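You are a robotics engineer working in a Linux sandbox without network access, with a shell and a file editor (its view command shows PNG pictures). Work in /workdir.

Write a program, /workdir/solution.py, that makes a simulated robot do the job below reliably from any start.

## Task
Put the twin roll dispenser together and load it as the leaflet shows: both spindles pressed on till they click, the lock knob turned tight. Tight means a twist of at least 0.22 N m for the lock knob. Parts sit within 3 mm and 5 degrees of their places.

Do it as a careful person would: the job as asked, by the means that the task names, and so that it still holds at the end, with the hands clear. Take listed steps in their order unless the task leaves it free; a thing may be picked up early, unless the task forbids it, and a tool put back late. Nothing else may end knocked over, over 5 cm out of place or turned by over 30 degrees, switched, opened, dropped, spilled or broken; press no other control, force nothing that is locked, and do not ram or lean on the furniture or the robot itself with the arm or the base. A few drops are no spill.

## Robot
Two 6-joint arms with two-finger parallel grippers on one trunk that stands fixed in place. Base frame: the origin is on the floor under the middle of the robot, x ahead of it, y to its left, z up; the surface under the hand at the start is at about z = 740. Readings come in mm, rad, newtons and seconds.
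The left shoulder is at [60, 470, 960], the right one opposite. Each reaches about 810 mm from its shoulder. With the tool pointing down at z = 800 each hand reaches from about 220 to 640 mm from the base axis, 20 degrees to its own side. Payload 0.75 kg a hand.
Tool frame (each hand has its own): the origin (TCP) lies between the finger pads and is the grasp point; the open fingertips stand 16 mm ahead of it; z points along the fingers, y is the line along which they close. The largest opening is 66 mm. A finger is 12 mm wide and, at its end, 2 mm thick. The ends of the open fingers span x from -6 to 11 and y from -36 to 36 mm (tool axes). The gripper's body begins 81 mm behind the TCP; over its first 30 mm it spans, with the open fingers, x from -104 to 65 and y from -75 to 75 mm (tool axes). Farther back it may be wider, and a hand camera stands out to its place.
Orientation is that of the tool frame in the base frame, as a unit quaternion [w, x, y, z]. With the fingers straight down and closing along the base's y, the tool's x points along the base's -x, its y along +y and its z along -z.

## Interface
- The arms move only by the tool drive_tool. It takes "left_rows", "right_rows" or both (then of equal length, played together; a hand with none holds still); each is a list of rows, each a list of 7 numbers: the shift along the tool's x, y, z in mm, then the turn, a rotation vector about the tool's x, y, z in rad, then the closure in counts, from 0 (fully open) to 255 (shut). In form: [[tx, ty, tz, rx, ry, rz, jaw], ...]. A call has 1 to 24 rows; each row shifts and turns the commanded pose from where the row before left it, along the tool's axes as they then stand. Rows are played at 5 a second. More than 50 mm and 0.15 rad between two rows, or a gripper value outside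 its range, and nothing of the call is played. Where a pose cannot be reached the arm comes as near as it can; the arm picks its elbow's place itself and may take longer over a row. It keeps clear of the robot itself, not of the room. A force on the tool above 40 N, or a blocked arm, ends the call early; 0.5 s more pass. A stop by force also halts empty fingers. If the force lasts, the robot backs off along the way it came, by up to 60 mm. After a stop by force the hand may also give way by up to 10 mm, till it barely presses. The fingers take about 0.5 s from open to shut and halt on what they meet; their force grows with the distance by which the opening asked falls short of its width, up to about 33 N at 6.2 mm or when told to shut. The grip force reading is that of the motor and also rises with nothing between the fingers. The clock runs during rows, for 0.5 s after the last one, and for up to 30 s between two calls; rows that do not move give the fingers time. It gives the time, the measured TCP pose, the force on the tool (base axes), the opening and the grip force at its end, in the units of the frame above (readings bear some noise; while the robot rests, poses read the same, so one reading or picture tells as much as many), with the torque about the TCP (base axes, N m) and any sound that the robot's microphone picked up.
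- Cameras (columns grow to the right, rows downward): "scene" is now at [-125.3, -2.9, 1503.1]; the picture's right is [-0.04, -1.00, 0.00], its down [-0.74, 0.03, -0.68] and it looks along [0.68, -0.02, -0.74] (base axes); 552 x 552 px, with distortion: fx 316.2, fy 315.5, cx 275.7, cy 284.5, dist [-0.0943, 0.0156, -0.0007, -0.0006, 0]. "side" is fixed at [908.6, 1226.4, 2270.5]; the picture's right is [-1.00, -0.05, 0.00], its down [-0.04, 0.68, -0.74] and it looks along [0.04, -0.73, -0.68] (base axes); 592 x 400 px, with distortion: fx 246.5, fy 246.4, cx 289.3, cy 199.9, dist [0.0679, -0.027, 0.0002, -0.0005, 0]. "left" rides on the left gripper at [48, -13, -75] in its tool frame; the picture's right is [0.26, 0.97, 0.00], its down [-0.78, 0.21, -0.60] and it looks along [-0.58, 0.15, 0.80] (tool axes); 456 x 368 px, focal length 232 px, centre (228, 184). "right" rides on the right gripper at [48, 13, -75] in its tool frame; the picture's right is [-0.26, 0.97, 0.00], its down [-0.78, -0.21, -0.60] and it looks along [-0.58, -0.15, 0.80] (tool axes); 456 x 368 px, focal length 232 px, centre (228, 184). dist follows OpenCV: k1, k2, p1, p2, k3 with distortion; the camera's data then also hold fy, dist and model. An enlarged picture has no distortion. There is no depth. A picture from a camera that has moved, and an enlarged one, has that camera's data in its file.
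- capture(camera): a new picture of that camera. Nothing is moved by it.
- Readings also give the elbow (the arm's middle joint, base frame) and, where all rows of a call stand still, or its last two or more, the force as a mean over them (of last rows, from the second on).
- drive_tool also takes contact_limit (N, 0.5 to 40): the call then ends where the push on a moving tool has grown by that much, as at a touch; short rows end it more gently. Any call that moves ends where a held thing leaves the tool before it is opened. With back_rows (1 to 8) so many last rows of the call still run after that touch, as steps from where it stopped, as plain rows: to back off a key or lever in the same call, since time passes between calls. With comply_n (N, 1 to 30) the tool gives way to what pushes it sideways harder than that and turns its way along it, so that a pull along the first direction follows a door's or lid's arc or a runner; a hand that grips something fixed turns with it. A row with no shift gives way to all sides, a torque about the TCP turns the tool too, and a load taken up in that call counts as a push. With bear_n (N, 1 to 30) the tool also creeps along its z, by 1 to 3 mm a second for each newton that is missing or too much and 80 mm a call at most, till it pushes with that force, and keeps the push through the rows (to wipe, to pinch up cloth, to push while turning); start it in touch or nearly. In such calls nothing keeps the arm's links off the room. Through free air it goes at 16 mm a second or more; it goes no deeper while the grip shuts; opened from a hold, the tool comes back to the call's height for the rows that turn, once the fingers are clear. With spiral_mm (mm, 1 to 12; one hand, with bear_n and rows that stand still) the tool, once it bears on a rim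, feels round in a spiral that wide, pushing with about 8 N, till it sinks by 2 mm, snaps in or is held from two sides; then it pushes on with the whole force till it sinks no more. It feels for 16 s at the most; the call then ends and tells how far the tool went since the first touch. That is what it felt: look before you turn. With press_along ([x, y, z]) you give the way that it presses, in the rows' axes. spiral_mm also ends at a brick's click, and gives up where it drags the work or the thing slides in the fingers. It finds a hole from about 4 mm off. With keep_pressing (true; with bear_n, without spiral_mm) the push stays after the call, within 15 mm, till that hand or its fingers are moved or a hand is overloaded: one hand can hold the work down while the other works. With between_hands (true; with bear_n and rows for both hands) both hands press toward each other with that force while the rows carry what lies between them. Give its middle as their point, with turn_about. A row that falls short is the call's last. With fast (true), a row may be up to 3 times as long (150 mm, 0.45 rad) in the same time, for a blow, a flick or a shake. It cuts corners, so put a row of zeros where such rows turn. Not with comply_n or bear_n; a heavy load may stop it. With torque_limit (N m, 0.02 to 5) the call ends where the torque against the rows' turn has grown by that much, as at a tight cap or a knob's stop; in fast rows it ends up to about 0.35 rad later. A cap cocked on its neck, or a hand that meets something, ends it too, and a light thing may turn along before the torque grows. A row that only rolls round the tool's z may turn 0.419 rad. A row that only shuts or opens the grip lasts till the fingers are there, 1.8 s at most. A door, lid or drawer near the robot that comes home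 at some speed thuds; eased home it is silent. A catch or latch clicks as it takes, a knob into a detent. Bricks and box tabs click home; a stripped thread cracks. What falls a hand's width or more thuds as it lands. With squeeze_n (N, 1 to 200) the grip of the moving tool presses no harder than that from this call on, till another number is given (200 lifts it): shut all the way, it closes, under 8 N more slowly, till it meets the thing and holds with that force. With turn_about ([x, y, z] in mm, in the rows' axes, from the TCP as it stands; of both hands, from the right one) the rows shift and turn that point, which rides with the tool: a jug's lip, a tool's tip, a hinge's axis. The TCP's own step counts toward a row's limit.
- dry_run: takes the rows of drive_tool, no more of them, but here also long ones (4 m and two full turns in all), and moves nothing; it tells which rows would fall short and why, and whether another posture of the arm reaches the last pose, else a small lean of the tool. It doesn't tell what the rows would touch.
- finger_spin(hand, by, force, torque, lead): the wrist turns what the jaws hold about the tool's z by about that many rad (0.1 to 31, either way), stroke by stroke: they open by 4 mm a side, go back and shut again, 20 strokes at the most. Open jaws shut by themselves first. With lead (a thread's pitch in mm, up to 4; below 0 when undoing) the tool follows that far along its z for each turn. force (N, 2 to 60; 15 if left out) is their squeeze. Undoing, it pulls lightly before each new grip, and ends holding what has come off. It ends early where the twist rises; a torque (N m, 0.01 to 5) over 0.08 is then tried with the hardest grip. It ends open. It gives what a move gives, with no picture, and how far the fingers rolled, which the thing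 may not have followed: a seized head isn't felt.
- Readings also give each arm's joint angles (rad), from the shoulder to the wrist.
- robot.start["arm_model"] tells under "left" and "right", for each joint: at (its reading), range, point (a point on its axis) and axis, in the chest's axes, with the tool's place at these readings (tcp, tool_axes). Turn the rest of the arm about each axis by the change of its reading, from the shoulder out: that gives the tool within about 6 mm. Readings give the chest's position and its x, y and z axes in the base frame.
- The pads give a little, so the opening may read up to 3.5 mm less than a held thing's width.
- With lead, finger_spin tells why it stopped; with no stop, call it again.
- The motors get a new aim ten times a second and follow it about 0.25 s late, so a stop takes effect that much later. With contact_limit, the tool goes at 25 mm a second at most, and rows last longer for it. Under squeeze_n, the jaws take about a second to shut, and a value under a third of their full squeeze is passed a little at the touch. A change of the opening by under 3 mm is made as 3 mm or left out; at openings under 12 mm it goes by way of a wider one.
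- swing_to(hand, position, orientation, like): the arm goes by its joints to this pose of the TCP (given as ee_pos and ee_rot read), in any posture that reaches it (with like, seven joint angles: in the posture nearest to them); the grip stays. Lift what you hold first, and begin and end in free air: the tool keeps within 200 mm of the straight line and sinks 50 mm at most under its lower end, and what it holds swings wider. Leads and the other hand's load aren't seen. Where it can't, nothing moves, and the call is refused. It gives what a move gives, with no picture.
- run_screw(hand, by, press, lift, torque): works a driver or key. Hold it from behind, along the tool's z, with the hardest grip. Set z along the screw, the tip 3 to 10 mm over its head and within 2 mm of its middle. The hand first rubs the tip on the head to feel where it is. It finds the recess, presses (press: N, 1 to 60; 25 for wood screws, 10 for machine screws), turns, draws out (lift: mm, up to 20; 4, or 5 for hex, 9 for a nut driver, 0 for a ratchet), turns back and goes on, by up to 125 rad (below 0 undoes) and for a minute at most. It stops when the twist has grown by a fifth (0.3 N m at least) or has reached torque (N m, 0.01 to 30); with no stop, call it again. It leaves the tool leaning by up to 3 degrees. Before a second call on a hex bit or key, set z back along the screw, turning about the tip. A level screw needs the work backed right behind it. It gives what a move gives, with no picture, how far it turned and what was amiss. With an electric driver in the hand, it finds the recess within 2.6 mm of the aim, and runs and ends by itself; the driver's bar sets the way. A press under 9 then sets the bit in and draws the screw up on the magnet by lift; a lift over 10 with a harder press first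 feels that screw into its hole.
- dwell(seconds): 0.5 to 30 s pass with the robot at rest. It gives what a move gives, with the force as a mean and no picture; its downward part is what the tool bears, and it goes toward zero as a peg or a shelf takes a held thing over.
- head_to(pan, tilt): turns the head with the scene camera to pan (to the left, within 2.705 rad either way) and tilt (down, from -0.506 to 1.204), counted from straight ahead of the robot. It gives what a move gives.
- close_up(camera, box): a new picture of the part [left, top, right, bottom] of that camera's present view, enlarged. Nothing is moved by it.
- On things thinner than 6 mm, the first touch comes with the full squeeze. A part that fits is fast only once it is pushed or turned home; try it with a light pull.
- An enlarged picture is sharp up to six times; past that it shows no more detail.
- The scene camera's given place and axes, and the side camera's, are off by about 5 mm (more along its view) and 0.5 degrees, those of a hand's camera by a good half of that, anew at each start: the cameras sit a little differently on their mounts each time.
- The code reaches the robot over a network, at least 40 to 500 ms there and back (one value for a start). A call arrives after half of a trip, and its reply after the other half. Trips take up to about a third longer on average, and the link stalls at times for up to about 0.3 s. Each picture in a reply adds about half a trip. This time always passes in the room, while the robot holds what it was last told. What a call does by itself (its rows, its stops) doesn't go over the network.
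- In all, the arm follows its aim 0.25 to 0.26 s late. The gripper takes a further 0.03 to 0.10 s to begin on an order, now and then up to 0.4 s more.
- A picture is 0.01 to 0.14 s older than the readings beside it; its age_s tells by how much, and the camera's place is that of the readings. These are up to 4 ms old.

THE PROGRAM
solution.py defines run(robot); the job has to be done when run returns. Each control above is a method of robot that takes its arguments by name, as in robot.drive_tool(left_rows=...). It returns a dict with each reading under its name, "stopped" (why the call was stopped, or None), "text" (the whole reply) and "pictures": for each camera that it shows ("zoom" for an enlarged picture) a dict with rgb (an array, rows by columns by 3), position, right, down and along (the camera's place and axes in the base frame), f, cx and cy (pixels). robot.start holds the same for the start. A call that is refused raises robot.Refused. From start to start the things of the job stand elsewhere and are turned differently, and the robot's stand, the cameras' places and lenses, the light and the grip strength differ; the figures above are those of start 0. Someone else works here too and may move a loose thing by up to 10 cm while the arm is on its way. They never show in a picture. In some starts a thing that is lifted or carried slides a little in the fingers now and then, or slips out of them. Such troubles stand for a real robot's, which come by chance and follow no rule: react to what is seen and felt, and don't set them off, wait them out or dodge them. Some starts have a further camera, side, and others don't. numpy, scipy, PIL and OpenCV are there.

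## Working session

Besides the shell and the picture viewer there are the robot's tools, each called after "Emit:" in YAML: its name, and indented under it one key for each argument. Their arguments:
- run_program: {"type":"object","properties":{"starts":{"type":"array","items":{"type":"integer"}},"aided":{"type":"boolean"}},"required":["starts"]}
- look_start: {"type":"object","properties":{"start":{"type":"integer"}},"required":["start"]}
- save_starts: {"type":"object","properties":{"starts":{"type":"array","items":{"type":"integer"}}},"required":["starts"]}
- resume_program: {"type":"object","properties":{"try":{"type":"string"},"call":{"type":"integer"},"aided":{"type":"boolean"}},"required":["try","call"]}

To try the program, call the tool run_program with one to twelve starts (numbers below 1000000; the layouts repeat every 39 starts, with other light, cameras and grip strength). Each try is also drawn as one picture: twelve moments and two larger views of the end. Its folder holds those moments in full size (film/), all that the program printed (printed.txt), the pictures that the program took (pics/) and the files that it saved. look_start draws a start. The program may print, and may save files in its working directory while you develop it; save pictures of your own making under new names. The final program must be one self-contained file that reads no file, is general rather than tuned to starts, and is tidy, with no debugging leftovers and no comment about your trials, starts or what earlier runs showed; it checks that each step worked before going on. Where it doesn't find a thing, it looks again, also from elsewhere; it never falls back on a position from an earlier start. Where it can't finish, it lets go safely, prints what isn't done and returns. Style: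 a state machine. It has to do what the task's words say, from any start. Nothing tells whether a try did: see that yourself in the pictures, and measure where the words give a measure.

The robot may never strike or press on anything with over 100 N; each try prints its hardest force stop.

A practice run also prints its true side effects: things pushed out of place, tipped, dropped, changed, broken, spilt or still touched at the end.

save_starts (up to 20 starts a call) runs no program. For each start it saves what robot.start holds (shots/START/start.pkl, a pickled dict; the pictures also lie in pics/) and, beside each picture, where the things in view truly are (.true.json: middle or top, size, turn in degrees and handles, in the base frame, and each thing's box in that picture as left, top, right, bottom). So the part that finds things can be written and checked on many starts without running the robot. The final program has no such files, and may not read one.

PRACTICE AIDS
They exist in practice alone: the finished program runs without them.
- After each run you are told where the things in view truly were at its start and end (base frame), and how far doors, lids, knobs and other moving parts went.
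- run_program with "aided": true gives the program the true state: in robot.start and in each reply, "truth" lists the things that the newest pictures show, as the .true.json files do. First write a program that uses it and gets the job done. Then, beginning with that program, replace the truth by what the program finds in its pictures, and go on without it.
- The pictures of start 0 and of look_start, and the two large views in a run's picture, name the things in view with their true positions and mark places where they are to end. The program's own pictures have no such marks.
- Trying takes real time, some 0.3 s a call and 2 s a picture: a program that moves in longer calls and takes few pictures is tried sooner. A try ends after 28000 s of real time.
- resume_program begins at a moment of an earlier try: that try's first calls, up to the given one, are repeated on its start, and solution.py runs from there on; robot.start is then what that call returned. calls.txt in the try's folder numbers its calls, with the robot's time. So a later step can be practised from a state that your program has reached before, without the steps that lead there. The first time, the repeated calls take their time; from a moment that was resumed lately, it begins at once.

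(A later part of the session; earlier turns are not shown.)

Emit:
run_program:
  starts: [265,266,267,268,269,270,271,272,273,274,275,276]
  aided: true

```text
start 265: the program ran to its end; ended at 2122 s after 873 calls; force stops 0; side effects: none; picture: runs/071_start265/film.png
truly, at the start (base frame, mm): back plate middle [523.0, -200.0, 811.0], turned 120.0 degrees; dispenser cover middle [486.0, -520.0, 805.0], turned -168.0 degrees; shutter middle [283.0, -299.0, 793.0], turned -88.0 degrees; brake ring middle [402.0, 181.0, 745.0], turned -115.0 degrees; pink toilet roll middle [585.0, 103.0, 789.0], turned -53.0 degrees; brake ring middle [335.0, 284.0, 745.0], turned 20.0 degrees; pink toilet roll middle [658.0, 331.0, 789.0], turned 163.0 degrees; lock knob middle [288.0, -394.0, 751.0], turned -117.0 degrees; roll spindle middle [303.0, -146.0, 758.0], turned -125.0 degrees; roll spindle middle [388.0, 64.0, 758.0], turned -41.0 degrees; slotted block middle [283.0, -299.0, 754.0], turned -88.0 degrees
truly, at the end (base frame, mm): back plate middle [342.0, -83.0, 811.0], turned 89.0 degrees; dispenser cover middle [486.0, -520.0, 805.0], turned -168.0 degrees; shutter middle [283.0, -299.0, 793.0], turned -88.0 degrees; brake ring middle [343.0, -19.0, 749.0], turned -1.0 degrees; pink toilet roll middle [429.0, 140.0, 791.0], turned -43.0 degrees; brake ring middle [340.0, -146.0, 749.0], turned -85.0 degrees; pink toilet roll middle [342.0, -143.0, 803.0], turned -165.0 degrees; lock knob middle [288.0, -394.0, 751.0], turned -117.0 degrees; roll spindle middle [341.0, -145.0, 796.0], turned -78.0 degrees; roll spindle middle [343.0, -20.0, 796.0], turned 7.0 degrees
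TROUBLE the roll does not show
TROUBLE the roll does not show
TROUBLE the roll does not show
TROUBLE the roll does not show
end 873 calls 2122s sim 1616s real seated 5

start 266: the program ran to its end; ended at 1988 s after 870 calls; force stops 0; side effects: none; picture: runs/071_start266/film.png
truly, at the start (base frame, mm): back plate middle [507.0, -52.0, 811.0], turned -86.0 degrees; dispenser cover middle [548.0, -421.0, 805.0], turned 35.0 degrees; shutter middle [319.0, -177.0, 793.0], turned -113.0 degrees; brake ring middle [389.0, 298.0, 745.0], turned 120.0 degrees; pink toilet roll middle [519.0, 205.0, 789.0], turned 172.0 degrees; brake ring middle [277.0, -42.0, 745.0], turned 113.0 degrees; pink toilet roll middle [547.0, 352.0, 789.0], turned 125.0 degrees; lock knob middle [362.0, 14.0, 751.0], turned -110.0 degrees; roll spindle middle [378.0, 159.0, 758.0], turned 40.0 degrees; roll spindle middle [639.0, 49.0, 758.0], turned 78.0 degrees; slotted block middle [319.0, -177.0, 754.0], turned -113.0 degrees
truly, at the end (base frame, mm): back plate middle [344.0, 47.0, 811.0], turned -83.0 degrees; dispenser cover middle [548.0, -421.0, 805.0], turned 35.0 degrees; shutter middle [385.0, -234.0, 742.0], turned -171.0 degrees; brake ring middle [337.0, 110.0, 749.0], turned 37.0 degrees; pink toilet roll middle [350.0, -13.0, 803.0], turned -158.0 degrees; brake ring middle [351.0, -15.0, 749.0], turned 124.0 degrees; pink toilet roll middle [334.0, 108.0, 803.0], turned 74.0 degrees; lock knob middle [521.0, 205.0, 751.0], turned 93.0 degrees; roll spindle middle [337.0, 110.0, 796.0], turned 66.0 degrees; roll spindle middle [351.0, -15.0, 796.0], turned -141.0 degrees
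TROUBLE the right hand did not get to its aim
TROUBLE the right hand did not get to its aim
TROUBLE the right hand was stopped: stopped in row 5 (right hand): the held thing left the tool; the commanded pose is now the measured one
TROUBLE the shutter does not show
end 870 calls 1988s sim 1856s real seated 6

start 267: the program ran to its end; ended at 1222 s after 694 calls; force stops 0; side effects: none; picture: runs/071_start267/film.png
truly, at the start (base frame, mm): back plate middle [527.0, 39.0, 811.0], turned 17.0 degrees; dispenser cover middle [597.0, -408.0, 805.0], turned -41.0 degrees; shutter middle [510.0, -192.0, 793.0], turned -91.0 degrees; brake ring middle [331.0, 125.0, 745.0], turned -94.0 degrees; pink toilet roll middle [624.0, 263.0, 789.0], turned -74.0 degrees; brake ring middle [383.0, 443.0, 745.0], turned 171.0 degrees; pink toilet roll middle [533.0, 463.0, 789.0], turned 173.0 degrees; lock knob middle [368.0, -190.0, 751.0], turned -42.0 degrees; roll spindle middle [298.0, -8.0, 758.0], turned -80.0 degrees; roll spindle middle [365.0, 285.0, 758.0], turned -22.0 degrees; slotted block middle [510.0, -192.0, 754.0], turned -91.0 degrees
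truly, at the end (base frame, mm): back plate middle [390.0, -108.0, 811.0], turned 86.0 degrees; dispenser cover middle [391.0, -108.0, 809.0], turned 86.0 degrees; shutter middle [455.0, -67.0, 789.0], turned -94.0 degrees; brake ring middle [394.0, -46.0, 749.0], turned 22.0 degrees; pink toilet roll middle [394.0, -45.0, 803.0], turned 27.0 degrees; brake ring middle [386.0, -172.0, 749.0], turned 107.0 degrees; pink toilet roll middle [387.0, -170.0, 803.0], turned 18.0 degrees; lock knob middle [390.0, -108.0, 886.0], turned 116.0 degrees; roll spindle middle [395.0, -46.0, 796.0], turned 114.0 degrees; roll spindle middle [386.0, -171.0, 796.0], turned -132.0 degrees
TROUBLE the left hand was stopped: stopped in row 9 (left hand): the held thing left the tool; the commanded pose is now the measured one
TROUBLE the left hand was stopped: stopped in row 8 (left hand): the held thing left the tool; the commanded pose is now the measured one
TROUBLE injected drop
TROUBLE injected drop
end 694 calls 1221s sim 1206s real seated 9

start 268: the program ran to its end; ended at 1550 s after 793 calls; force stops 0; side effects: none; picture: runs/071_start268/film.png
truly, at the start (base frame, mm): back plate middle [424.0, 7.0, 811.0], turned 171.0 degrees; dispenser cover middle [559.0, -348.0, 805.0], turned -60.0 degrees; shutter middle [361.0, -198.0, 793.0], turned -120.0 degrees; brake ring middle [303.0, 460.0, 745.0], turned 8.0 degrees; pink toilet roll middle [543.0, 313.0, 789.0], turned -102.0 degrees; brake ring middle [395.0, 399.0, 745.0], turned -95.0 degrees; pink toilet roll middle [575.0, 489.0, 789.0], turned 103.0 degrees; lock knob middle [384.0, -378.0, 751.0], turned -123.0 degrees; roll spindle middle [522.0, 143.0, 758.0], turned -178.0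 degrees; roll spindle middle [356.0, 158.0, 758.0], turned -2.0 degrees; slotted block middle [361.0, -198.0, 754.0], turned -120.0 degrees; dispenser leaflet middle [727.0, 125.0, 873.0], turned -92.0 degrees
truly, at the end (base frame, mm): back plate middle [392.0, -56.0, 811.0], turned -175.0 degrees; dispenser cover middle [392.0, -56.0, 809.0], turned -175.0 degrees; shutter middle [341.0, 1.0, 789.0], turned 5.0 degrees; brake ring middle [329.0, -62.0, 749.0], turned -122.0 degrees; pink toilet roll middle [329.0, -63.0, 803.0], turned 142.0 degrees; brake ring middle [455.0, -51.0, 749.0], turned 59.0 degrees; pink toilet roll middle [454.0, -53.0, 803.0], turned -91.0 degrees; lock knob middle [392.0, -56.0, 886.0], turned 123.0 degrees; roll spindle middle [329.0, -61.0, 796.0], turned 118.0 degrees; roll spindle middle [455.0, -51.0, 796.0], turned 27.0 degrees
TROUBLE injected drop
TROUBLE injected drop
end 793 calls 1549s sim 1489s real seated 9

start 269: the program ran to its end; ended at 1435 s after 765 calls; force stops 0; side effects: none; picture: runs/071_start269/film.png
truly, at the start (base frame, mm): back plate middle [536.0, -101.0, 811.0], turned -88.0 degrees; dispenser cover middle [624.0, -527.0, 805.0], turned 98.0 degrees; shutter middle [372.0, -279.0, 793.0], turned -67.0 degrees; brake ring middle [381.0, 365.0, 745.0], turned -5.0 degrees; pink toilet roll middle [606.0, 112.0, 789.0], turned -100.0 degrees; brake ring middle [415.0, 228.0, 745.0], turned -120.0 degrees; pink toilet roll middle [539.0, 327.0, 789.0], turned -31.0 degrees; lock knob middle [377.0, -377.0, 751.0], turned 61.0 degrees; roll spindle middle [364.0, 1.0, 758.0], turned 141.0 degrees; roll spindle middle [329.0, 134.0, 758.0], turned 0.0 degrees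; slotted block middle [372.0, -279.0, 754.0], turned -67.0 degrees
truly, at the end (base frame, mm): back plate middle [389.0, -57.0, 811.0], turned -88.0 degrees; dispenser cover middle [389.0, -57.0, 809.0], turned -88.0 degrees; shutter middle [329.0, -105.0, 789.0], turned 92.0 degrees; brake ring middle [391.0, -120.0, 749.0], turned -2.0 degrees; pink toilet roll middle [392.0, -118.0, 803.0], turned 156.0 degrees; pink toilet roll middle [387.0, 5.0, 803.0], turned -71.0 degrees; lock knob middle [389.0, -57.0, 886.0], turned 123.0 degrees; roll spindle middle [391.0, -120.0, 796.0], turned -83.0 degrees; roll spindle middle [387.0, 6.0, 796.0], turned 8.0 degrees
TROUBLE injected drop
TROUBLE injected drop
TROUBLE injected drop
end 765 calls 1435s sim 1431s real seated 9

start 270: the program ran to its end; ended at 2729 s after 1027 calls; force stops 0; side effects: none; picture: runs/071_start270/film.png
truly, at the start (base frame, mm): back plate middle [565.0, -197.0, 811.0], turned 71.0 degrees; dispenser cover middle [626.0, -517.0, 805.0], turned 44.0 degrees; shutter middle [397.0, -343.0, 793.0], turned -80.0 degrees; brake ring middle [406.0, 201.0, 745.0], turned 71.0 degrees; pink toilet roll middle [527.0, 55.0, 789.0], turned 86.0 degrees; brake ring middle [364.0, 107.0, 745.0], turned -153.0 degrees; pink toilet roll middle [610.0, 267.0, 789.0], turned 12.0 degrees; lock knob middle [403.0, -442.0, 751.0], turned 71.0 degrees; roll spindle middle [359.0, -9.0, 758.0], turned 133.0 degrees; roll spindle middle [657.0, 41.0, 758.0], turned -85.0 degrees; slotted block middle [397.0, -343.0, 754.0], turned -80.0 degrees
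truly, at the end (base frame, mm): back plate middle [372.0, -44.0, 811.0], turned -84.0 degrees; dispenser cover middle [652.0, -111.0, 808.0], turned -92.0 degrees; shutter middle [316.0, -97.0, 789.0], turned 96.0 degrees; brake ring middle [365.0, 18.0, 749.0], turned -177.0 degrees; pink toilet roll middle [381.0, -108.0, 803.0], turned -153.0 degrees; brake ring middle [379.0, -107.0, 749.0], turned -149.0 degrees; pink toilet roll middle [364.0, 21.0, 803.0], turned 65.0 degrees; lock knob middle [403.0, -442.0, 751.0], turned 71.0 degrees; roll spindle middle [365.0, 18.0, 796.0], turned 82.0 degrees; roll spindle middle [379.0, -107.0, 796.0], turned -88.0 degrees
TROUBLE there is no way to fit the cover
TROUBLE there is no way to fit the cover
TROUBLE there is no way to fit the cover
TROUBLE there is no way to fit the cover
end 1027 calls 2729s sim 2237s real seated 7

start 271: the program ran to its end; ended at 1315 s after 721 calls; force stops 0; side effects: none; picture: runs/071_start271/film.png
truly, at the start (base frame, mm): back plate middle [537.0, 1.0, 811.0], turned 92.0 degrees; dispenser cover middle [548.0, -487.0, 805.0], turned 151.0 degrees; shutter middle [295.0, -284.0, 793.0], turned -95.0 degrees; brake ring middle [308.0, 268.0, 745.0], turned 178.0 degrees; pink toilet roll middle [372.0, 402.0, 789.0], turned 28.0 degrees; brake ring middle [511.0, 196.0, 745.0], turned -84.0 degrees; pink toilet roll middle [567.0, 343.0, 789.0], turned -45.0 degrees; lock knob middle [402.0, -170.0, 751.0], turned 46.0 degrees; roll spindle middle [379.0, 158.0, 758.0], turned 12.0 degrees; roll spindle middle [322.0, -58.0, 758.0], turned -28.0 degrees; slotted block middle [295.0, -284.0, 754.0], turned -95.0 degrees
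truly, at the end (base frame, mm): back plate middle [344.0, -78.0, 811.0], turned 88.0 degrees; dispenser cover middle [344.0, -78.0, 809.0], turned 88.0 degrees; shutter middle [407.0, -34.0, 789.0], turned -91.0 degrees; brake ring middle [342.0, -141.0, 749.0], turned 116.0 degrees; pink toilet roll middle [347.0, -16.0, 803.0], turned -30.0 degrees; brake ring middle [346.0, -15.0, 749.0], turned 107.0 degrees; pink toilet roll middle [344.0, -143.0, 803.0], turned 178.0 degrees; lock knob middle [344.0, -78.0, 886.0], turned -34.0 degrees; roll spindle middle [346.0, -15.0, 796.0], turned -2.0 degrees; roll spindle middle [342.0, -141.0, 796.0], turned -105.0 degrees
TROUBLE injected drop
TROUBLE injected drop
TROUBLE injected drop
TROUBLE injected drop
end 721 calls 1314s sim 1272s real seated 9

start 272: the program ran to its end; ended at 326 s after 186 calls; force stops 0; side effects: dp spindle0 on the floor; picture: runs/071_start272/film.png
truly, at the start (base frame, mm): back plate middle [469.0, 15.0, 811.0], turned 3.0 degrees; dispenser cover middle [596.0, -435.0, 805.0], turned 42.0 degrees; shutter middle [341.0, -145.0, 793.0], turned -91.0 degrees; brake ring middle [351.0, 428.0, 745.0], turned 44.0 degrees; pink toilet roll middle [575.0, 217.0, 789.0], turned 0.0 degrees; brake ring middle [400.0, 269.0, 745.0], turned -114.0 degrees; pink toilet roll middle [552.0, 457.0, 789.0], turned 142.0 degrees; lock knob middle [354.0, -317.0, 751.0], turned -109.0 degrees; roll spindle middle [323.0, 177.0, 792.0], turned -91.0 degrees; roll spindle middle [432.0, 167.0, 758.0], turned 6.0 degrees; slotted block middle [341.0, -145.0, 754.0], turned -91.0 degrees
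truly, at the end (base frame, mm): back plate middle [390.0, 272.0, 821.0], turned 5.0 degrees; dispenser cover middle [596.0, -435.0, 805.0], turned 42.0 degrees; shutter middle [341.0, -145.0, 793.0], turned -91.0 degrees; brake ring middle [351.0, 428.0, 745.0], turned 44.0 degrees; pink toilet roll middle [581.0, 218.0, 789.0], turned -1.0 degrees; brake ring middle [398.0, 274.0, 745.0], turned -111.0 degrees; pink toilet roll middle [388.0, 617.0, 789.0], turned 56.0 degrees; lock knob middle [354.0, -317.0, 751.0], turned -109.0 degrees; roll spindle middle [241.0, 202.0, 18.0], turned -99.0 degrees; roll spindle middle [431.0, 132.0, 758.0], turned 70.0 degrees
TROUBLE the back plate does not show
TROUBLE the back plate does not show
TROUBLE the back plate does not show
TROUBLE the back plate does not show
end 186 calls 326s sim 471s real seated 0

start 273: the program ran to its end; ended at 808 s after 407 calls; force stops 0; side effects: none; picture: runs/071_start273/film.png
truly, at the start (base frame, mm): back plate middle [480.0, 0.0, 811.0], turned -90.0 degrees; dispenser cover middle [426.0, -402.0, 805.0], turned -165.0 degrees; shutter middle [309.0, -197.0, 793.0], turned -116.0 degrees; brake ring middle [276.0, 407.0, 745.0], turned 144.0 degrees; pink toilet roll middle [315.0, 21.0, 789.0], turned -73.0 degrees; brake ring middle [300.0, 306.0, 745.0], turned 53.0 degrees; pink toilet roll middle [431.0, 402.0, 789.0], turned 118.0 degrees; lock knob middle [284.0, -87.0, 751.0], turned 50.0 degrees; roll spindle middle [612.0, 71.0, 758.0], turned 84.0 degrees; roll spindle middle [382.0, 224.0, 758.0], turned 175.0 degrees; slotted block middle [309.0, -197.0, 754.0], turned -116.0 degrees
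truly, at the end (base frame, mm): back plate middle [334.0, 47.0, 811.0], turned -91.0 degrees; dispenser cover middle [426.0, -402.0, 805.0], turned -165.0 degrees; shutter middle [309.0, -197.0, 793.0], turned -116.0 degrees; brake ring middle [276.0, 407.0, 745.0], turned 144.0 degrees; pink toilet roll middle [639.0, -310.0, 791.0], turned -74.0 degrees; brake ring middle [300.0, 306.0, 745.0], turned 53.0 degrees; pink toilet roll middle [431.0, 402.0, 789.0], turned 118.0 degrees; lock knob middle [451.0, 526.0, 751.0], turned -91.0 degrees; roll spindle middle [528.0, 332.0, 758.0], turned -19.0 degrees; roll spindle middle [335.0, 110.0, 796.0], turned 60.0 degrees
TROUBLE the spindle is no longer where it was
TROUBLE the spindle is no longer where it was
TROUBLE the spindle is no longer where it was
TROUBLE the spindle is no longer where it was
end 407 calls 808s sim 754s real seated 1

start 274: the program ran to its end; ended at 945 s after 326 calls; force stops 0; side effects: none; picture: runs/071_start274/film.png
truly, at the start (base frame, mm): back plate middle [520.0, 25.0, 811.0], turned 82.0 degrees; dispenser cover middle [501.0, -299.0, 805.0], turned -84.0 degrees; shutter middle [345.0, -176.0, 793.0], turned -96.0 degrees; brake ring middle [302.0, 332.0, 745.0], turned -131.0 degrees; pink toilet roll middle [336.0, 61.0, 789.0], turned -127.0 degrees; brake ring middle [501.0, 523.0, 745.0], turned -30.0 degrees; pink toilet roll middle [508.0, 354.0, 789.0], turned -130.0 degrees; lock knob middle [350.0, -79.0, 751.0], turned 71.0 degrees; roll spindle middle [463.0, 215.0, 758.0], turned 23.0 degrees; roll spindle middle [325.0, 217.0, 758.0], turned -90.0 degrees; slotted block middle [345.0, -176.0, 754.0], turned -96.0 degrees
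truly, at the end (base frame, mm): back plate middle [517.0, 25.0, 811.0], turned 81.0 degrees; dispenser cover middle [501.0, -299.0, 805.0], turned -84.0 degrees; shutter middle [345.0, -176.0, 793.0], turned -96.0 degrees; brake ring middle [507.0, -37.0, 749.0], turned 163.0 degrees; pink toilet roll middle [336.0, 61.0, 789.0], turned -127.0 degrees; brake ring middle [526.0, 88.0, 749.0], turned 53.0 degrees; pink toilet roll middle [508.0, 354.0, 789.0], turned -130.0 degrees; lock knob middle [350.0, -79.0, 751.0], turned 71.0 degrees; roll spindle middle [527.0, 88.0, 796.0], turned 80.0 degrees; roll spindle middle [508.0, -37.0, 796.0], turned 166.0 degrees
TROUBLE there is no way to fit the roll
TROUBLE there is no way to fit the roll
TROUBLE there is no way to fit the roll
TROUBLE there is no way to fit the roll
end 326 calls 604s sim 1479s real seated 4

start 275: the program ran to its end; ended at 1385 s after 715 calls; force stops 0; side effects: none; picture: runs/071_start275/film.png
truly, at the start (base frame, mm): back plate middle [574.0, -114.0, 811.0], turned -108.0 degrees; dispenser cover middle [618.0, -429.0, 805.0], turned -51.0 degrees; shutter middle [352.0, -260.0, 793.0], turned -109.0 degrees; brake ring middle [453.0, 163.0, 745.0], turned 73.0 degrees; pink toilet roll middle [572.0, 126.0, 789.0], turned -157.0 degrees; brake ring middle [467.0, 371.0, 745.0], turned -163.0 degrees; pink toilet roll middle [598.0, 417.0, 789.0], turned 132.0 degrees; lock knob middle [358.0, -359.0, 751.0], turned 51.0 degrees; roll spindle middle [412.0, 49.0, 758.0], turned 57.0 degrees; roll spindle middle [343.0, -73.0, 758.0], turned 109.0 degrees; slotted block middle [352.0, -260.0, 754.0], turned -109.0 degrees
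truly, at the end (base frame, mm): back plate middle [389.0, -35.0, 811.0], turned -91.0 degrees; dispenser cover middle [389.0, -35.0, 809.0], turned -91.0 degrees; shutter middle [326.0, -79.0, 789.0], turned -91.0 degrees; brake ring middle [390.0, 28.0, 749.0], turned 87.0 degrees; pink toilet roll middle [390.0, 26.0, 803.0], turned 143.0 degrees; brake ring middle [387.0, -97.0, 749.0], turned -135.0 degrees; pink toilet roll middle [387.0, -98.0, 803.0], turned 85.0 degrees; lock knob middle [389.0, -35.0, 886.0], turned 6.0 degrees; roll spindle middle [390.0, 28.0, 796.0], turned 35.0 degrees; roll spindle middle [387.0, -98.0, 796.0], turned -169.0 degrees
TROUBLE injected drop
TROUBLE injected drop
TROUBLE injected drop
end 715 calls 1384s sim 1380s real seated 9

start 276: the program ran to its end; ended at 1716 s after 898 calls; force stops 0; side effects: none; picture: runs/071_start276/film.png
truly, at the start (base frame, mm): back plate middle [585.0, -69.0, 811.0], turned 72.0 degrees; dispenser cover middle [609.0, -390.0, 805.0], turned -132.0 degrees; shutter middle [343.0, -99.0, 793.0], turned -116.0 degrees; brake ring middle [483.0, 466.0, 745.0], turned -105.0 degrees; pink toilet roll middle [526.0, 181.0, 789.0], turned -116.0 degrees; brake ring middle [327.0, 312.0, 745.0], turned 115.0 degrees; pink toilet roll middle [539.0, 343.0, 789.0], turned -82.0 degrees; lock knob middle [381.0, -313.0, 751.0], turned -162.0 degrees; roll spindle middle [327.0, 106.0, 758.0], turned -127.0 degrees; roll spindle middle [437.0, 32.0, 758.0], turned 92.0 degrees; slotted block middle [343.0, -99.0, 754.0], turned -116.0 degrees
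truly, at the end (base frame, mm): back plate middle [502.0, -189.0, 811.0], turned -140.0 degrees; dispenser cover middle [502.0, -189.0, 809.0], turned -140.0 degrees; shutter middle [427.0, -171.0, 789.0], turned -140.0 degrees; brake ring middle [453.0, -229.0, 749.0], turned -80.0 degrees; pink toilet roll middle [454.0, -229.0, 803.0], turned 48.0 degrees; brake ring middle [550.0, -148.0, 749.0], turned 34.0 degrees; pink toilet roll middle [548.0, -147.0, 803.0], turned 76.0 degrees; lock knob middle [502.0, -189.0, 886.0], turned 45.0 degrees; roll spindle middle [550.0, -148.0, 796.0], turned 9.0 degrees; roll spindle middle [453.0, -229.0, 796.0], turned -17.0 degrees
TROUBLE injected drop
TROUBLE injected drop
TROUBLE injected drop
TROUBLE injected drop
end 898 calls 1715s sim 1634s real seated 9
```

```bash
cd /workdir && ls && cat hook.py && wc -l src/* && grep -E "INJECT|TROUBLE" runs/071_start*/trace.txt | cut -c1-220
```

```text
an1.py
an10.py
an11.py
an12.py
an13.py
an14.py
an15.py
an16.py
an17.py
an18.py
an19.py
an2.py
an20.py
an21.py
an22.py
an23.py
an24.py
an25.py
an26.py
an27.py
an28.py
an29.py
an3.py
an30.py
an31.py
an32.py
an33.py
an34.py
an35.py
an36.py
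an37.py
an38.py
an39.py
an4.py
an40.py
an41.py
an42.py
an43.py
an44.py
an45.py
an46.py
an47.py
an48.py
an49.py
an5.py
an50.py
an51.py
an52.py
an53.py
an54.py
an55.py
an56.py
an57.py
an58.py
an59.py
an6.py
an60.py
an61.py
an62.py
an63.py
an64.py
an65.py
an7.py
an70.py
an71.py
an72.py
an73.py
an74.py
an75.py
an76.py
an77.py
an8.py
an9.py
brief.py
build.py
dev.py
e.py
e2.py
ed.py
evalhand.py
exp_base.py
hook.py
lay.py
pics
plotplan.py
resume.txt
rs
runs
sh.py
shots
simplan.py
snap.py
solution.py
sp.sh
src
start0
t1.py
tmp
tools.py
trace.txt
trb.py
viz.py
_transport=Job.transport; _rng=np.random.default_rng(_os.getpid()+int(_tm.time()*1000)%100000); _done=set()
_P={PLATE:.6,COVER:.8,SPINDLE:.25,ROLL:.3,KNOB:.5}
def transport(job):
    m=job.move; sh=m.thing.shape; hand=m.hand
    if sh in _done or _rng.random()>_P.get(sh,0): return _transport(job)
    m.grip=inverse(m.thing.local); path,_=Planner(job.rig,job.bench,m.thing).carrying(m,hand.pose)
    s=np.r_[0,np.cumsum(length(np.diff(path[:,:2,3],axis=0)))]
    if s[-1]<40: return _transport(job)
    _done.add(sh); f=_rng.uniform(.7,.95) if sh is KNOB and m.seat else _rng.uniform(.1,.95)
    i=max(int(np.searchsorted(s,f*s[-1])),2); hand.follow(path[:i])
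    hand.open(HANDLING[sh].opening); hand.open(HANDLING[sh].opening)
    job.rig.picture('scene',around(np.array([m.thing.middle,m.thing.middle*(1,1,0)+(0,0,740)]),250))
    t=near(job,m.thing)
    tr('INJECT',sh.name,'f %.2f'%f,m.thing.middle.round(),'low',m.thing.points[:,2].min().round(),t and (t['centre'],t['tilt']))
    hand.open(0)
    raise Trouble('injected drop')
Job.transport=transport
   162 src/10_base.py
   176 src/20_view.py
    68 src/25_calib.py
   263 src/30_hand.py
   186 src/40_shapes.py
   266 src/45_vision.py
   261 src/50_bench.py
   519 src/60_plan.py
   607 src/70_job.py
  2508 total
runs/071_start265/trace.txt:INJECT spindle f 0.31 [443. 150. 793.] low 775.00 ([441.0, 146.0, 758.0], 90)
runs/071_start265/trace.txt:TROUBLE injected drop
runs/071_start265/trace.txt:INJECT back plate f 0.40 [488. -89. 855.] low 783.00 ([483.0, -94.0, 811.0], 0)
runs/071_start265/trace.txt:TROUBLE injected drop
runs/071_start265/trace.txt:TROUBLE the left hand was stopped: stopped in row 7 (left hand): the held thing left the tool; the commanded pose is now the measured one
runs/071_start265/trace.txt:TROUBLE the roll does not show in the hand
runs/071_start265/trace.txt:INJECT roll f 0.76 [399.  59. 927.] low 877.00 ([428.0, 141.0, 791.0], 90)
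runs/071_start265/trace.txt:TROUBLE injected drop
runs/071_start265/trace.txt:TROUBLE the roll does not show
runs/071_start265/trace.txt:TROUBLE the roll does not show
runs/071_start265/trace.txt:TROUBLE the roll does not show
runs/071_start265/trace.txt:TROUBLE the roll does not show
runs/071_start265/trace.txt:TROUBLE the roll does not show
runs/071_start265/trace.txt:TROUBLE the roll does not show
runs/071_start265/trace.txt:TROUBLE the roll does not show
runs/071_start265/trace.txt:TROUBLE the roll does not show
runs/071_start265/trace.txt:TROUBLE the roll does not show
runs/071_start266/trace.txt:INJECT lock knob f 0.47 [517. 197. 881.] low 870.00 ([519.0, 202.0, 751.0], 180)
runs/071_start266/trace.txt:TROUBLE injected drop
runs/071_start266/trace.txt:INJECT back plate f 0.30 [473. -17. 916.] low 842.00 ([471.0, -17.0, 811.0], 0)
runs/071_start266/trace.txt:TROUBLE injected drop
runs/071_start266/trace.txt:INJECT spindle f 0.87 [523. 566. 795.] low 777.00 ([516.0, 577.0, 758.0], 90)
runs/071_start266/trace.txt:TROUBLE injected drop
runs/071_start266/trace.txt:INJECT roll f 0.66 [409.  66. 969.] low 920.00 ([336.0, 119.0, 803.0], 0)
runs/071_start266/trace.txt:TROUBLE injected drop
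runs/071_start266/trace.txt:TROUBLE the shutter does not find its slot
runs/071_start266/trace.txt:TROUBLE the right hand did not get to its aim
runs/071_start266/trace.txt:TROUBLE the right hand did not get to its aim
runs/071_start266/trace.txt:TROUBLE the right hand did not get to its aim
runs/071_start266/trace.txt:TROUBLE the right hand did not get to its aim
runs/071_start266/trace.txt:TROUBLE the right hand did not get to its aim
runs/071_start266/trace.txt:TROUBLE the right hand did not get to its aim
runs/071_start266/trace.txt:TROUBLE the right hand did not get to its aim
runs/071_start266/trace.txt:TROUBLE the right hand did not get to its aim
runs/071_start266/trace.txt:TROUBLE the right hand did not get to its aim
runs/071_start266/trace.txt:TROUBLE the right hand was stopped: stopped in row 5 (right hand): the held thing left the tool; the commanded pose is now the measured one
runs/071_start266/trace.txt:TROUBLE the shutter does not show
runs/071_start267/trace.txt:TROUBLE the left hand was stopped: stopped in row 9 (left hand): the held thing left the tool; the commanded pose is now the measured one
runs/071_start267/trace.txt:TROUBLE the left hand was stopped: stopped in row 8 (left hand): the held thing left the tool; the commanded pose is now the measured one
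runs/071_start267/trace.txt:INJECT roll f 0.12 [608. 254. 836.] low 787.00 ([611.0, 253.0, 789.0], 0)
runs/071_start267/trace.txt:TROUBLE injected drop
runs/071_start267/trace.txt:INJECT lock knob f 0.12 [ 400. -217.  784.] low 774.00 ([398.0, -218.0, 751.0], 0)
runs/071_start267/trace.txt:TROUBLE injected drop
runs/071_start268/trace.txt:INJECT back plate f 0.29 [394.  16. 884.] low 812.00 ([392.0, 17.0, 811.0], 0)
runs/071_start268/trace.txt:TROUBLE injected drop
runs/071_start268/trace.txt:INJECT lock knob f 0.76 [ 433. -121.  906.] low 895.00 ([445.0, -201.0, 751.0], 180)
runs/071_start268/trace.txt:TROUBLE injected drop
runs/071_start269/trace.txt:INJECT spindle f 0.32 [571. 445. 872.] low 823.00 ([494.0, 485.0, 758.0], 90)
runs/071_start269/trace.txt:TROUBLE injected drop
runs/071_start269/trace.txt:INJECT roll f 0.17 [427. 373. 836.] low 787.00 ([421.0, 375.0, 789.0], 0)
runs/071_start269/trace.txt:TROUBLE injected drop
runs/071_start269/trace.txt:INJECT back plate f 0.30 [395.  52. 848.] low 775.00 ([392.0, 53.0, 811.0], 0)
runs/071_start269/trace.txt:TROUBLE injected drop
runs/071_start270/trace.txt:INJECT back plate f 0.77 [316.  32. 952.] low 880.00 ([341.0, 33.0, 811.0], 0)
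runs/071_start270/trace.txt:TROUBLE injected drop
runs/071_start270/trace.txt:INJECT roll f 0.35 [561. 175. 861.] low 812.00 ([560.0, 174.0, 789.0], 0)
runs/071_start270/trace.txt:TROUBLE injected drop
runs/071_start270/trace.txt:INJECT cover f 0.81 [ 461. -117.  952.] low 885.00 ([652.0, -111.0, 808.0], 163)
runs/071_start270/trace.txt:TROUBLE injected drop
runs/071_start270/trace.txt:TROUBLE there is no way to fit the cover
runs/071_start270/trace.txt:TROUBLE there is no way to fit the cover
runs/071_start270/trace.txt:TROUBLE there is no way to fit the cover
runs/071_start270/trace.txt:TROUBLE there is no way to fit the cover
runs/071_start270/trace.txt:TROUBLE there is no way to fit the cover
runs/071_start270/trace.txt:TROUBLE there is no way to fit the cover
runs/071_start270/trace.txt:TROUBLE there is no way to fit the cover
runs/071_start270/trace.txt:TROUBLE there is no way to fit the cover
runs/071_start270/trace.txt:TROUBLE there is no way to fit the cover
runs/071_start270/trace.txt:TROUBLE there is no way to fit the cover
runs/071_start270/trace.txt:TROUBLE there is no way to fit the cover
runs/071_start271/trace.txt:INJECT spindle f 0.82 [507. 410. 885.] low 867.00 ([500.0, 415.0, 758.0], 90)
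runs/071_start271/trace.txt:TROUBLE injected drop
runs/071_start271/trace.txt:INJECT back plate f 0.93 [406.  98. 885.] low 812.00 ([403.0, 99.0, 811.0], 0)
runs/071_start271/trace.txt:TROUBLE injected drop
runs/071_start271/trace.txt:INJECT roll f 0.22 [456. 273. 845.] low 796.00 ([458.0, 278.0, 797.0], 9)
runs/071_start271/trace.txt:TROUBLE injected drop
runs/071_start271/trace.txt:INJECT cover f 0.27 [ 545. -374.  877.] low 811.00 ([560.0, -352.0, 805.0], 0)
runs/071_start271/trace.txt:TROUBLE injected drop
runs/071_start271/trace.txt:INJECT lock knob f 0.86 [ 418. -135.  916.] low 905.00 ([414.0, -135.0, 870.0], 0)
runs/071_start271/trace.txt:TROUBLE injected drop
runs/071_start272/trace.txt:INJECT roll f 0.11 [548. 470. 820.] low 771.00 ([549.0, 468.0, 789.0], 0)
runs/071_start272/trace.txt:TROUBLE injected drop
runs/071_start272/trace.txt:INJECT back plate f 0.54 [490. 198. 972.] low 900.00 ([390.0, 272.0, 821.0], 0)
runs/071_start272/trace.txt:TROUBLE injected drop
runs/071_start272/trace.txt:TROUBLE the back plate does not show
runs/071_start272/trace.txt:TROUBLE the back plate does not show
runs/071_start272/trace.txt:TROUBLE the back plate does not show
runs/071_start272/trace.txt:TROUBLE the back plate does not show
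runs/071_start272/trace.txt:TROUBLE the back plate does not show
runs/071_start272/trace.txt:TROUBLE the back plate does not show
runs/071_start272/trace.txt:TROUBLE the back plate does not show
runs/071_start272/trace.txt:TROUBLE the back plate does not show
runs/071_start272/trace.txt:TROUBLE the back plate does not show
runs/071_start272/trace.txt:TROUBLE the back plate does not show
runs/071_start273/trace.txt:INJECT roll f 0.60 [ 571. -327.  946.] low 896.00 ([639.0, -311.0, 791.0], 90)
runs/071_start273/trace.txt:TROUBLE injected drop
runs/071_start273/trace.txt:INJECT lock knob f 0.28 [438.  28. 803.] low 792.00 ([439.0, 28.0, 755.0], 0)
runs/071_start273/trace.txt:TROUBLE injected drop
runs/071_start273/trace.txt:INJECT spindle f 0.61 [523. 419. 891.] low 872.00 ([528.0, 332.0, 758.0], 90)
runs/071_start273/trace.txt:TROUBLE injected drop
runs/071_start273/trace.txt:TROUBLE the spindle is no longer where it was
runs/071_start273/trace.txt:TROUBLE the spindle is no longer where it was
runs/071_start273/trace.txt:TROUBLE the spindle is no longer where it was
runs/071_start273/trace.txt:TROUBLE the spindle is no longer where it was
runs/071_start273/trace.txt:TROUBLE the spindle is no longer where it was
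runs/071_start273/trace.txt:TROUBLE the spindle is no longer where it was
runs/071_start273/trace.txt:TROUBLE the spindle is no longer where it was
runs/071_start273/trace.txt:TROUBLE the spindle is no longer where it was
runs/071_start273/trace.txt:TROUBLE the spindle is no longer where it was
runs/071_start273/trace.txt:TROUBLE the spindle is no longer where it was
runs/071_start273/trace.txt:TROUBLE the spindle is no longer where it was
runs/071_start274/trace.txt:TROUBLE the left hand was stopped: stopped in row 15 (left hand): the held thing left the tool; the commanded pose is now the measured one
runs/071_start274/trace.txt:TROUBLE there is no way to fit the roll
runs/071_start274/trace.txt:TROUBLE there is no way to fit the roll
runs/071_start274/trace.txt:TROUBLE there is no way to fit the roll
runs/071_start274/trace.txt:TROUBLE there is no way to fit the roll
runs/071_start274/trace.txt:TROUBLE there is no way to fit the roll
runs/071_start274/trace.txt:TROUBLE there is no way to fit the roll
runs/071_start274/trace.txt:TROUBLE there is no way to fit the roll
runs/071_start274/trace.txt:TROUBLE there is no way to fit the roll
runs/071_start274/trace.txt:TROUBLE there is no way to fit the roll
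runs/071_start274/trace.txt:TROUBLE there is no way to fit the roll
runs/071_start274/trace.txt:TROUBLE there is no way to fit the roll
runs/071_start274/trace.txt:TROUBLE there is no way to fit the roll
runs/071_start275/trace.txt:INJECT back plate f 0.70 [475.  46. 951.] low 877.00 ([472.0, 46.0, 811.0], 0)
runs/071_start275/trace.txt:TROUBLE injected drop
runs/071_start275/trace.txt:INJECT cover f 0.25 [ 609. -311.  867.] low 800.00 ([583.0, -308.0, 805.0], 0)
runs/071_start275/trace.txt:TROUBLE injected drop
runs/071_start275/trace.txt:INJECT lock knob f 0.76 [ 428. -103.  906.] low 895.00 ([426.0, -104.0, 870.0], 0)
runs/071_start275/trace.txt:TROUBLE injected drop
runs/071_start276/trace.txt:INJECT back plate f 0.59 [507.  87. 864.] low 792.00 ([507.0, 87.0, 811.0], 0)
runs/071_start276/trace.txt:TROUBLE injected drop
runs/071_start276/trace.txt:INJECT spindle f 0.52 [489. 362. 918.] low 871.00 ([301.0, 369.0, 758.0], 90)
runs/071_start276/trace.txt:TROUBLE injected drop
runs/071_start276/trace.txt:INJECT lock knob f 0.60 [ 455. -429.  897.] low 886.00 ([387.0, -404.0, 751.0], 180)
runs/071_start276/trace.txt:TROUBLE injected drop
runs/071_start276/trace.txt:INJECT cover f 0.38 [ 586. -319.  955.] low 887.00 ([609.0, -302.0, 805.0], 0)
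runs/071_start276/trace.txt:TROUBLE injected drop
```

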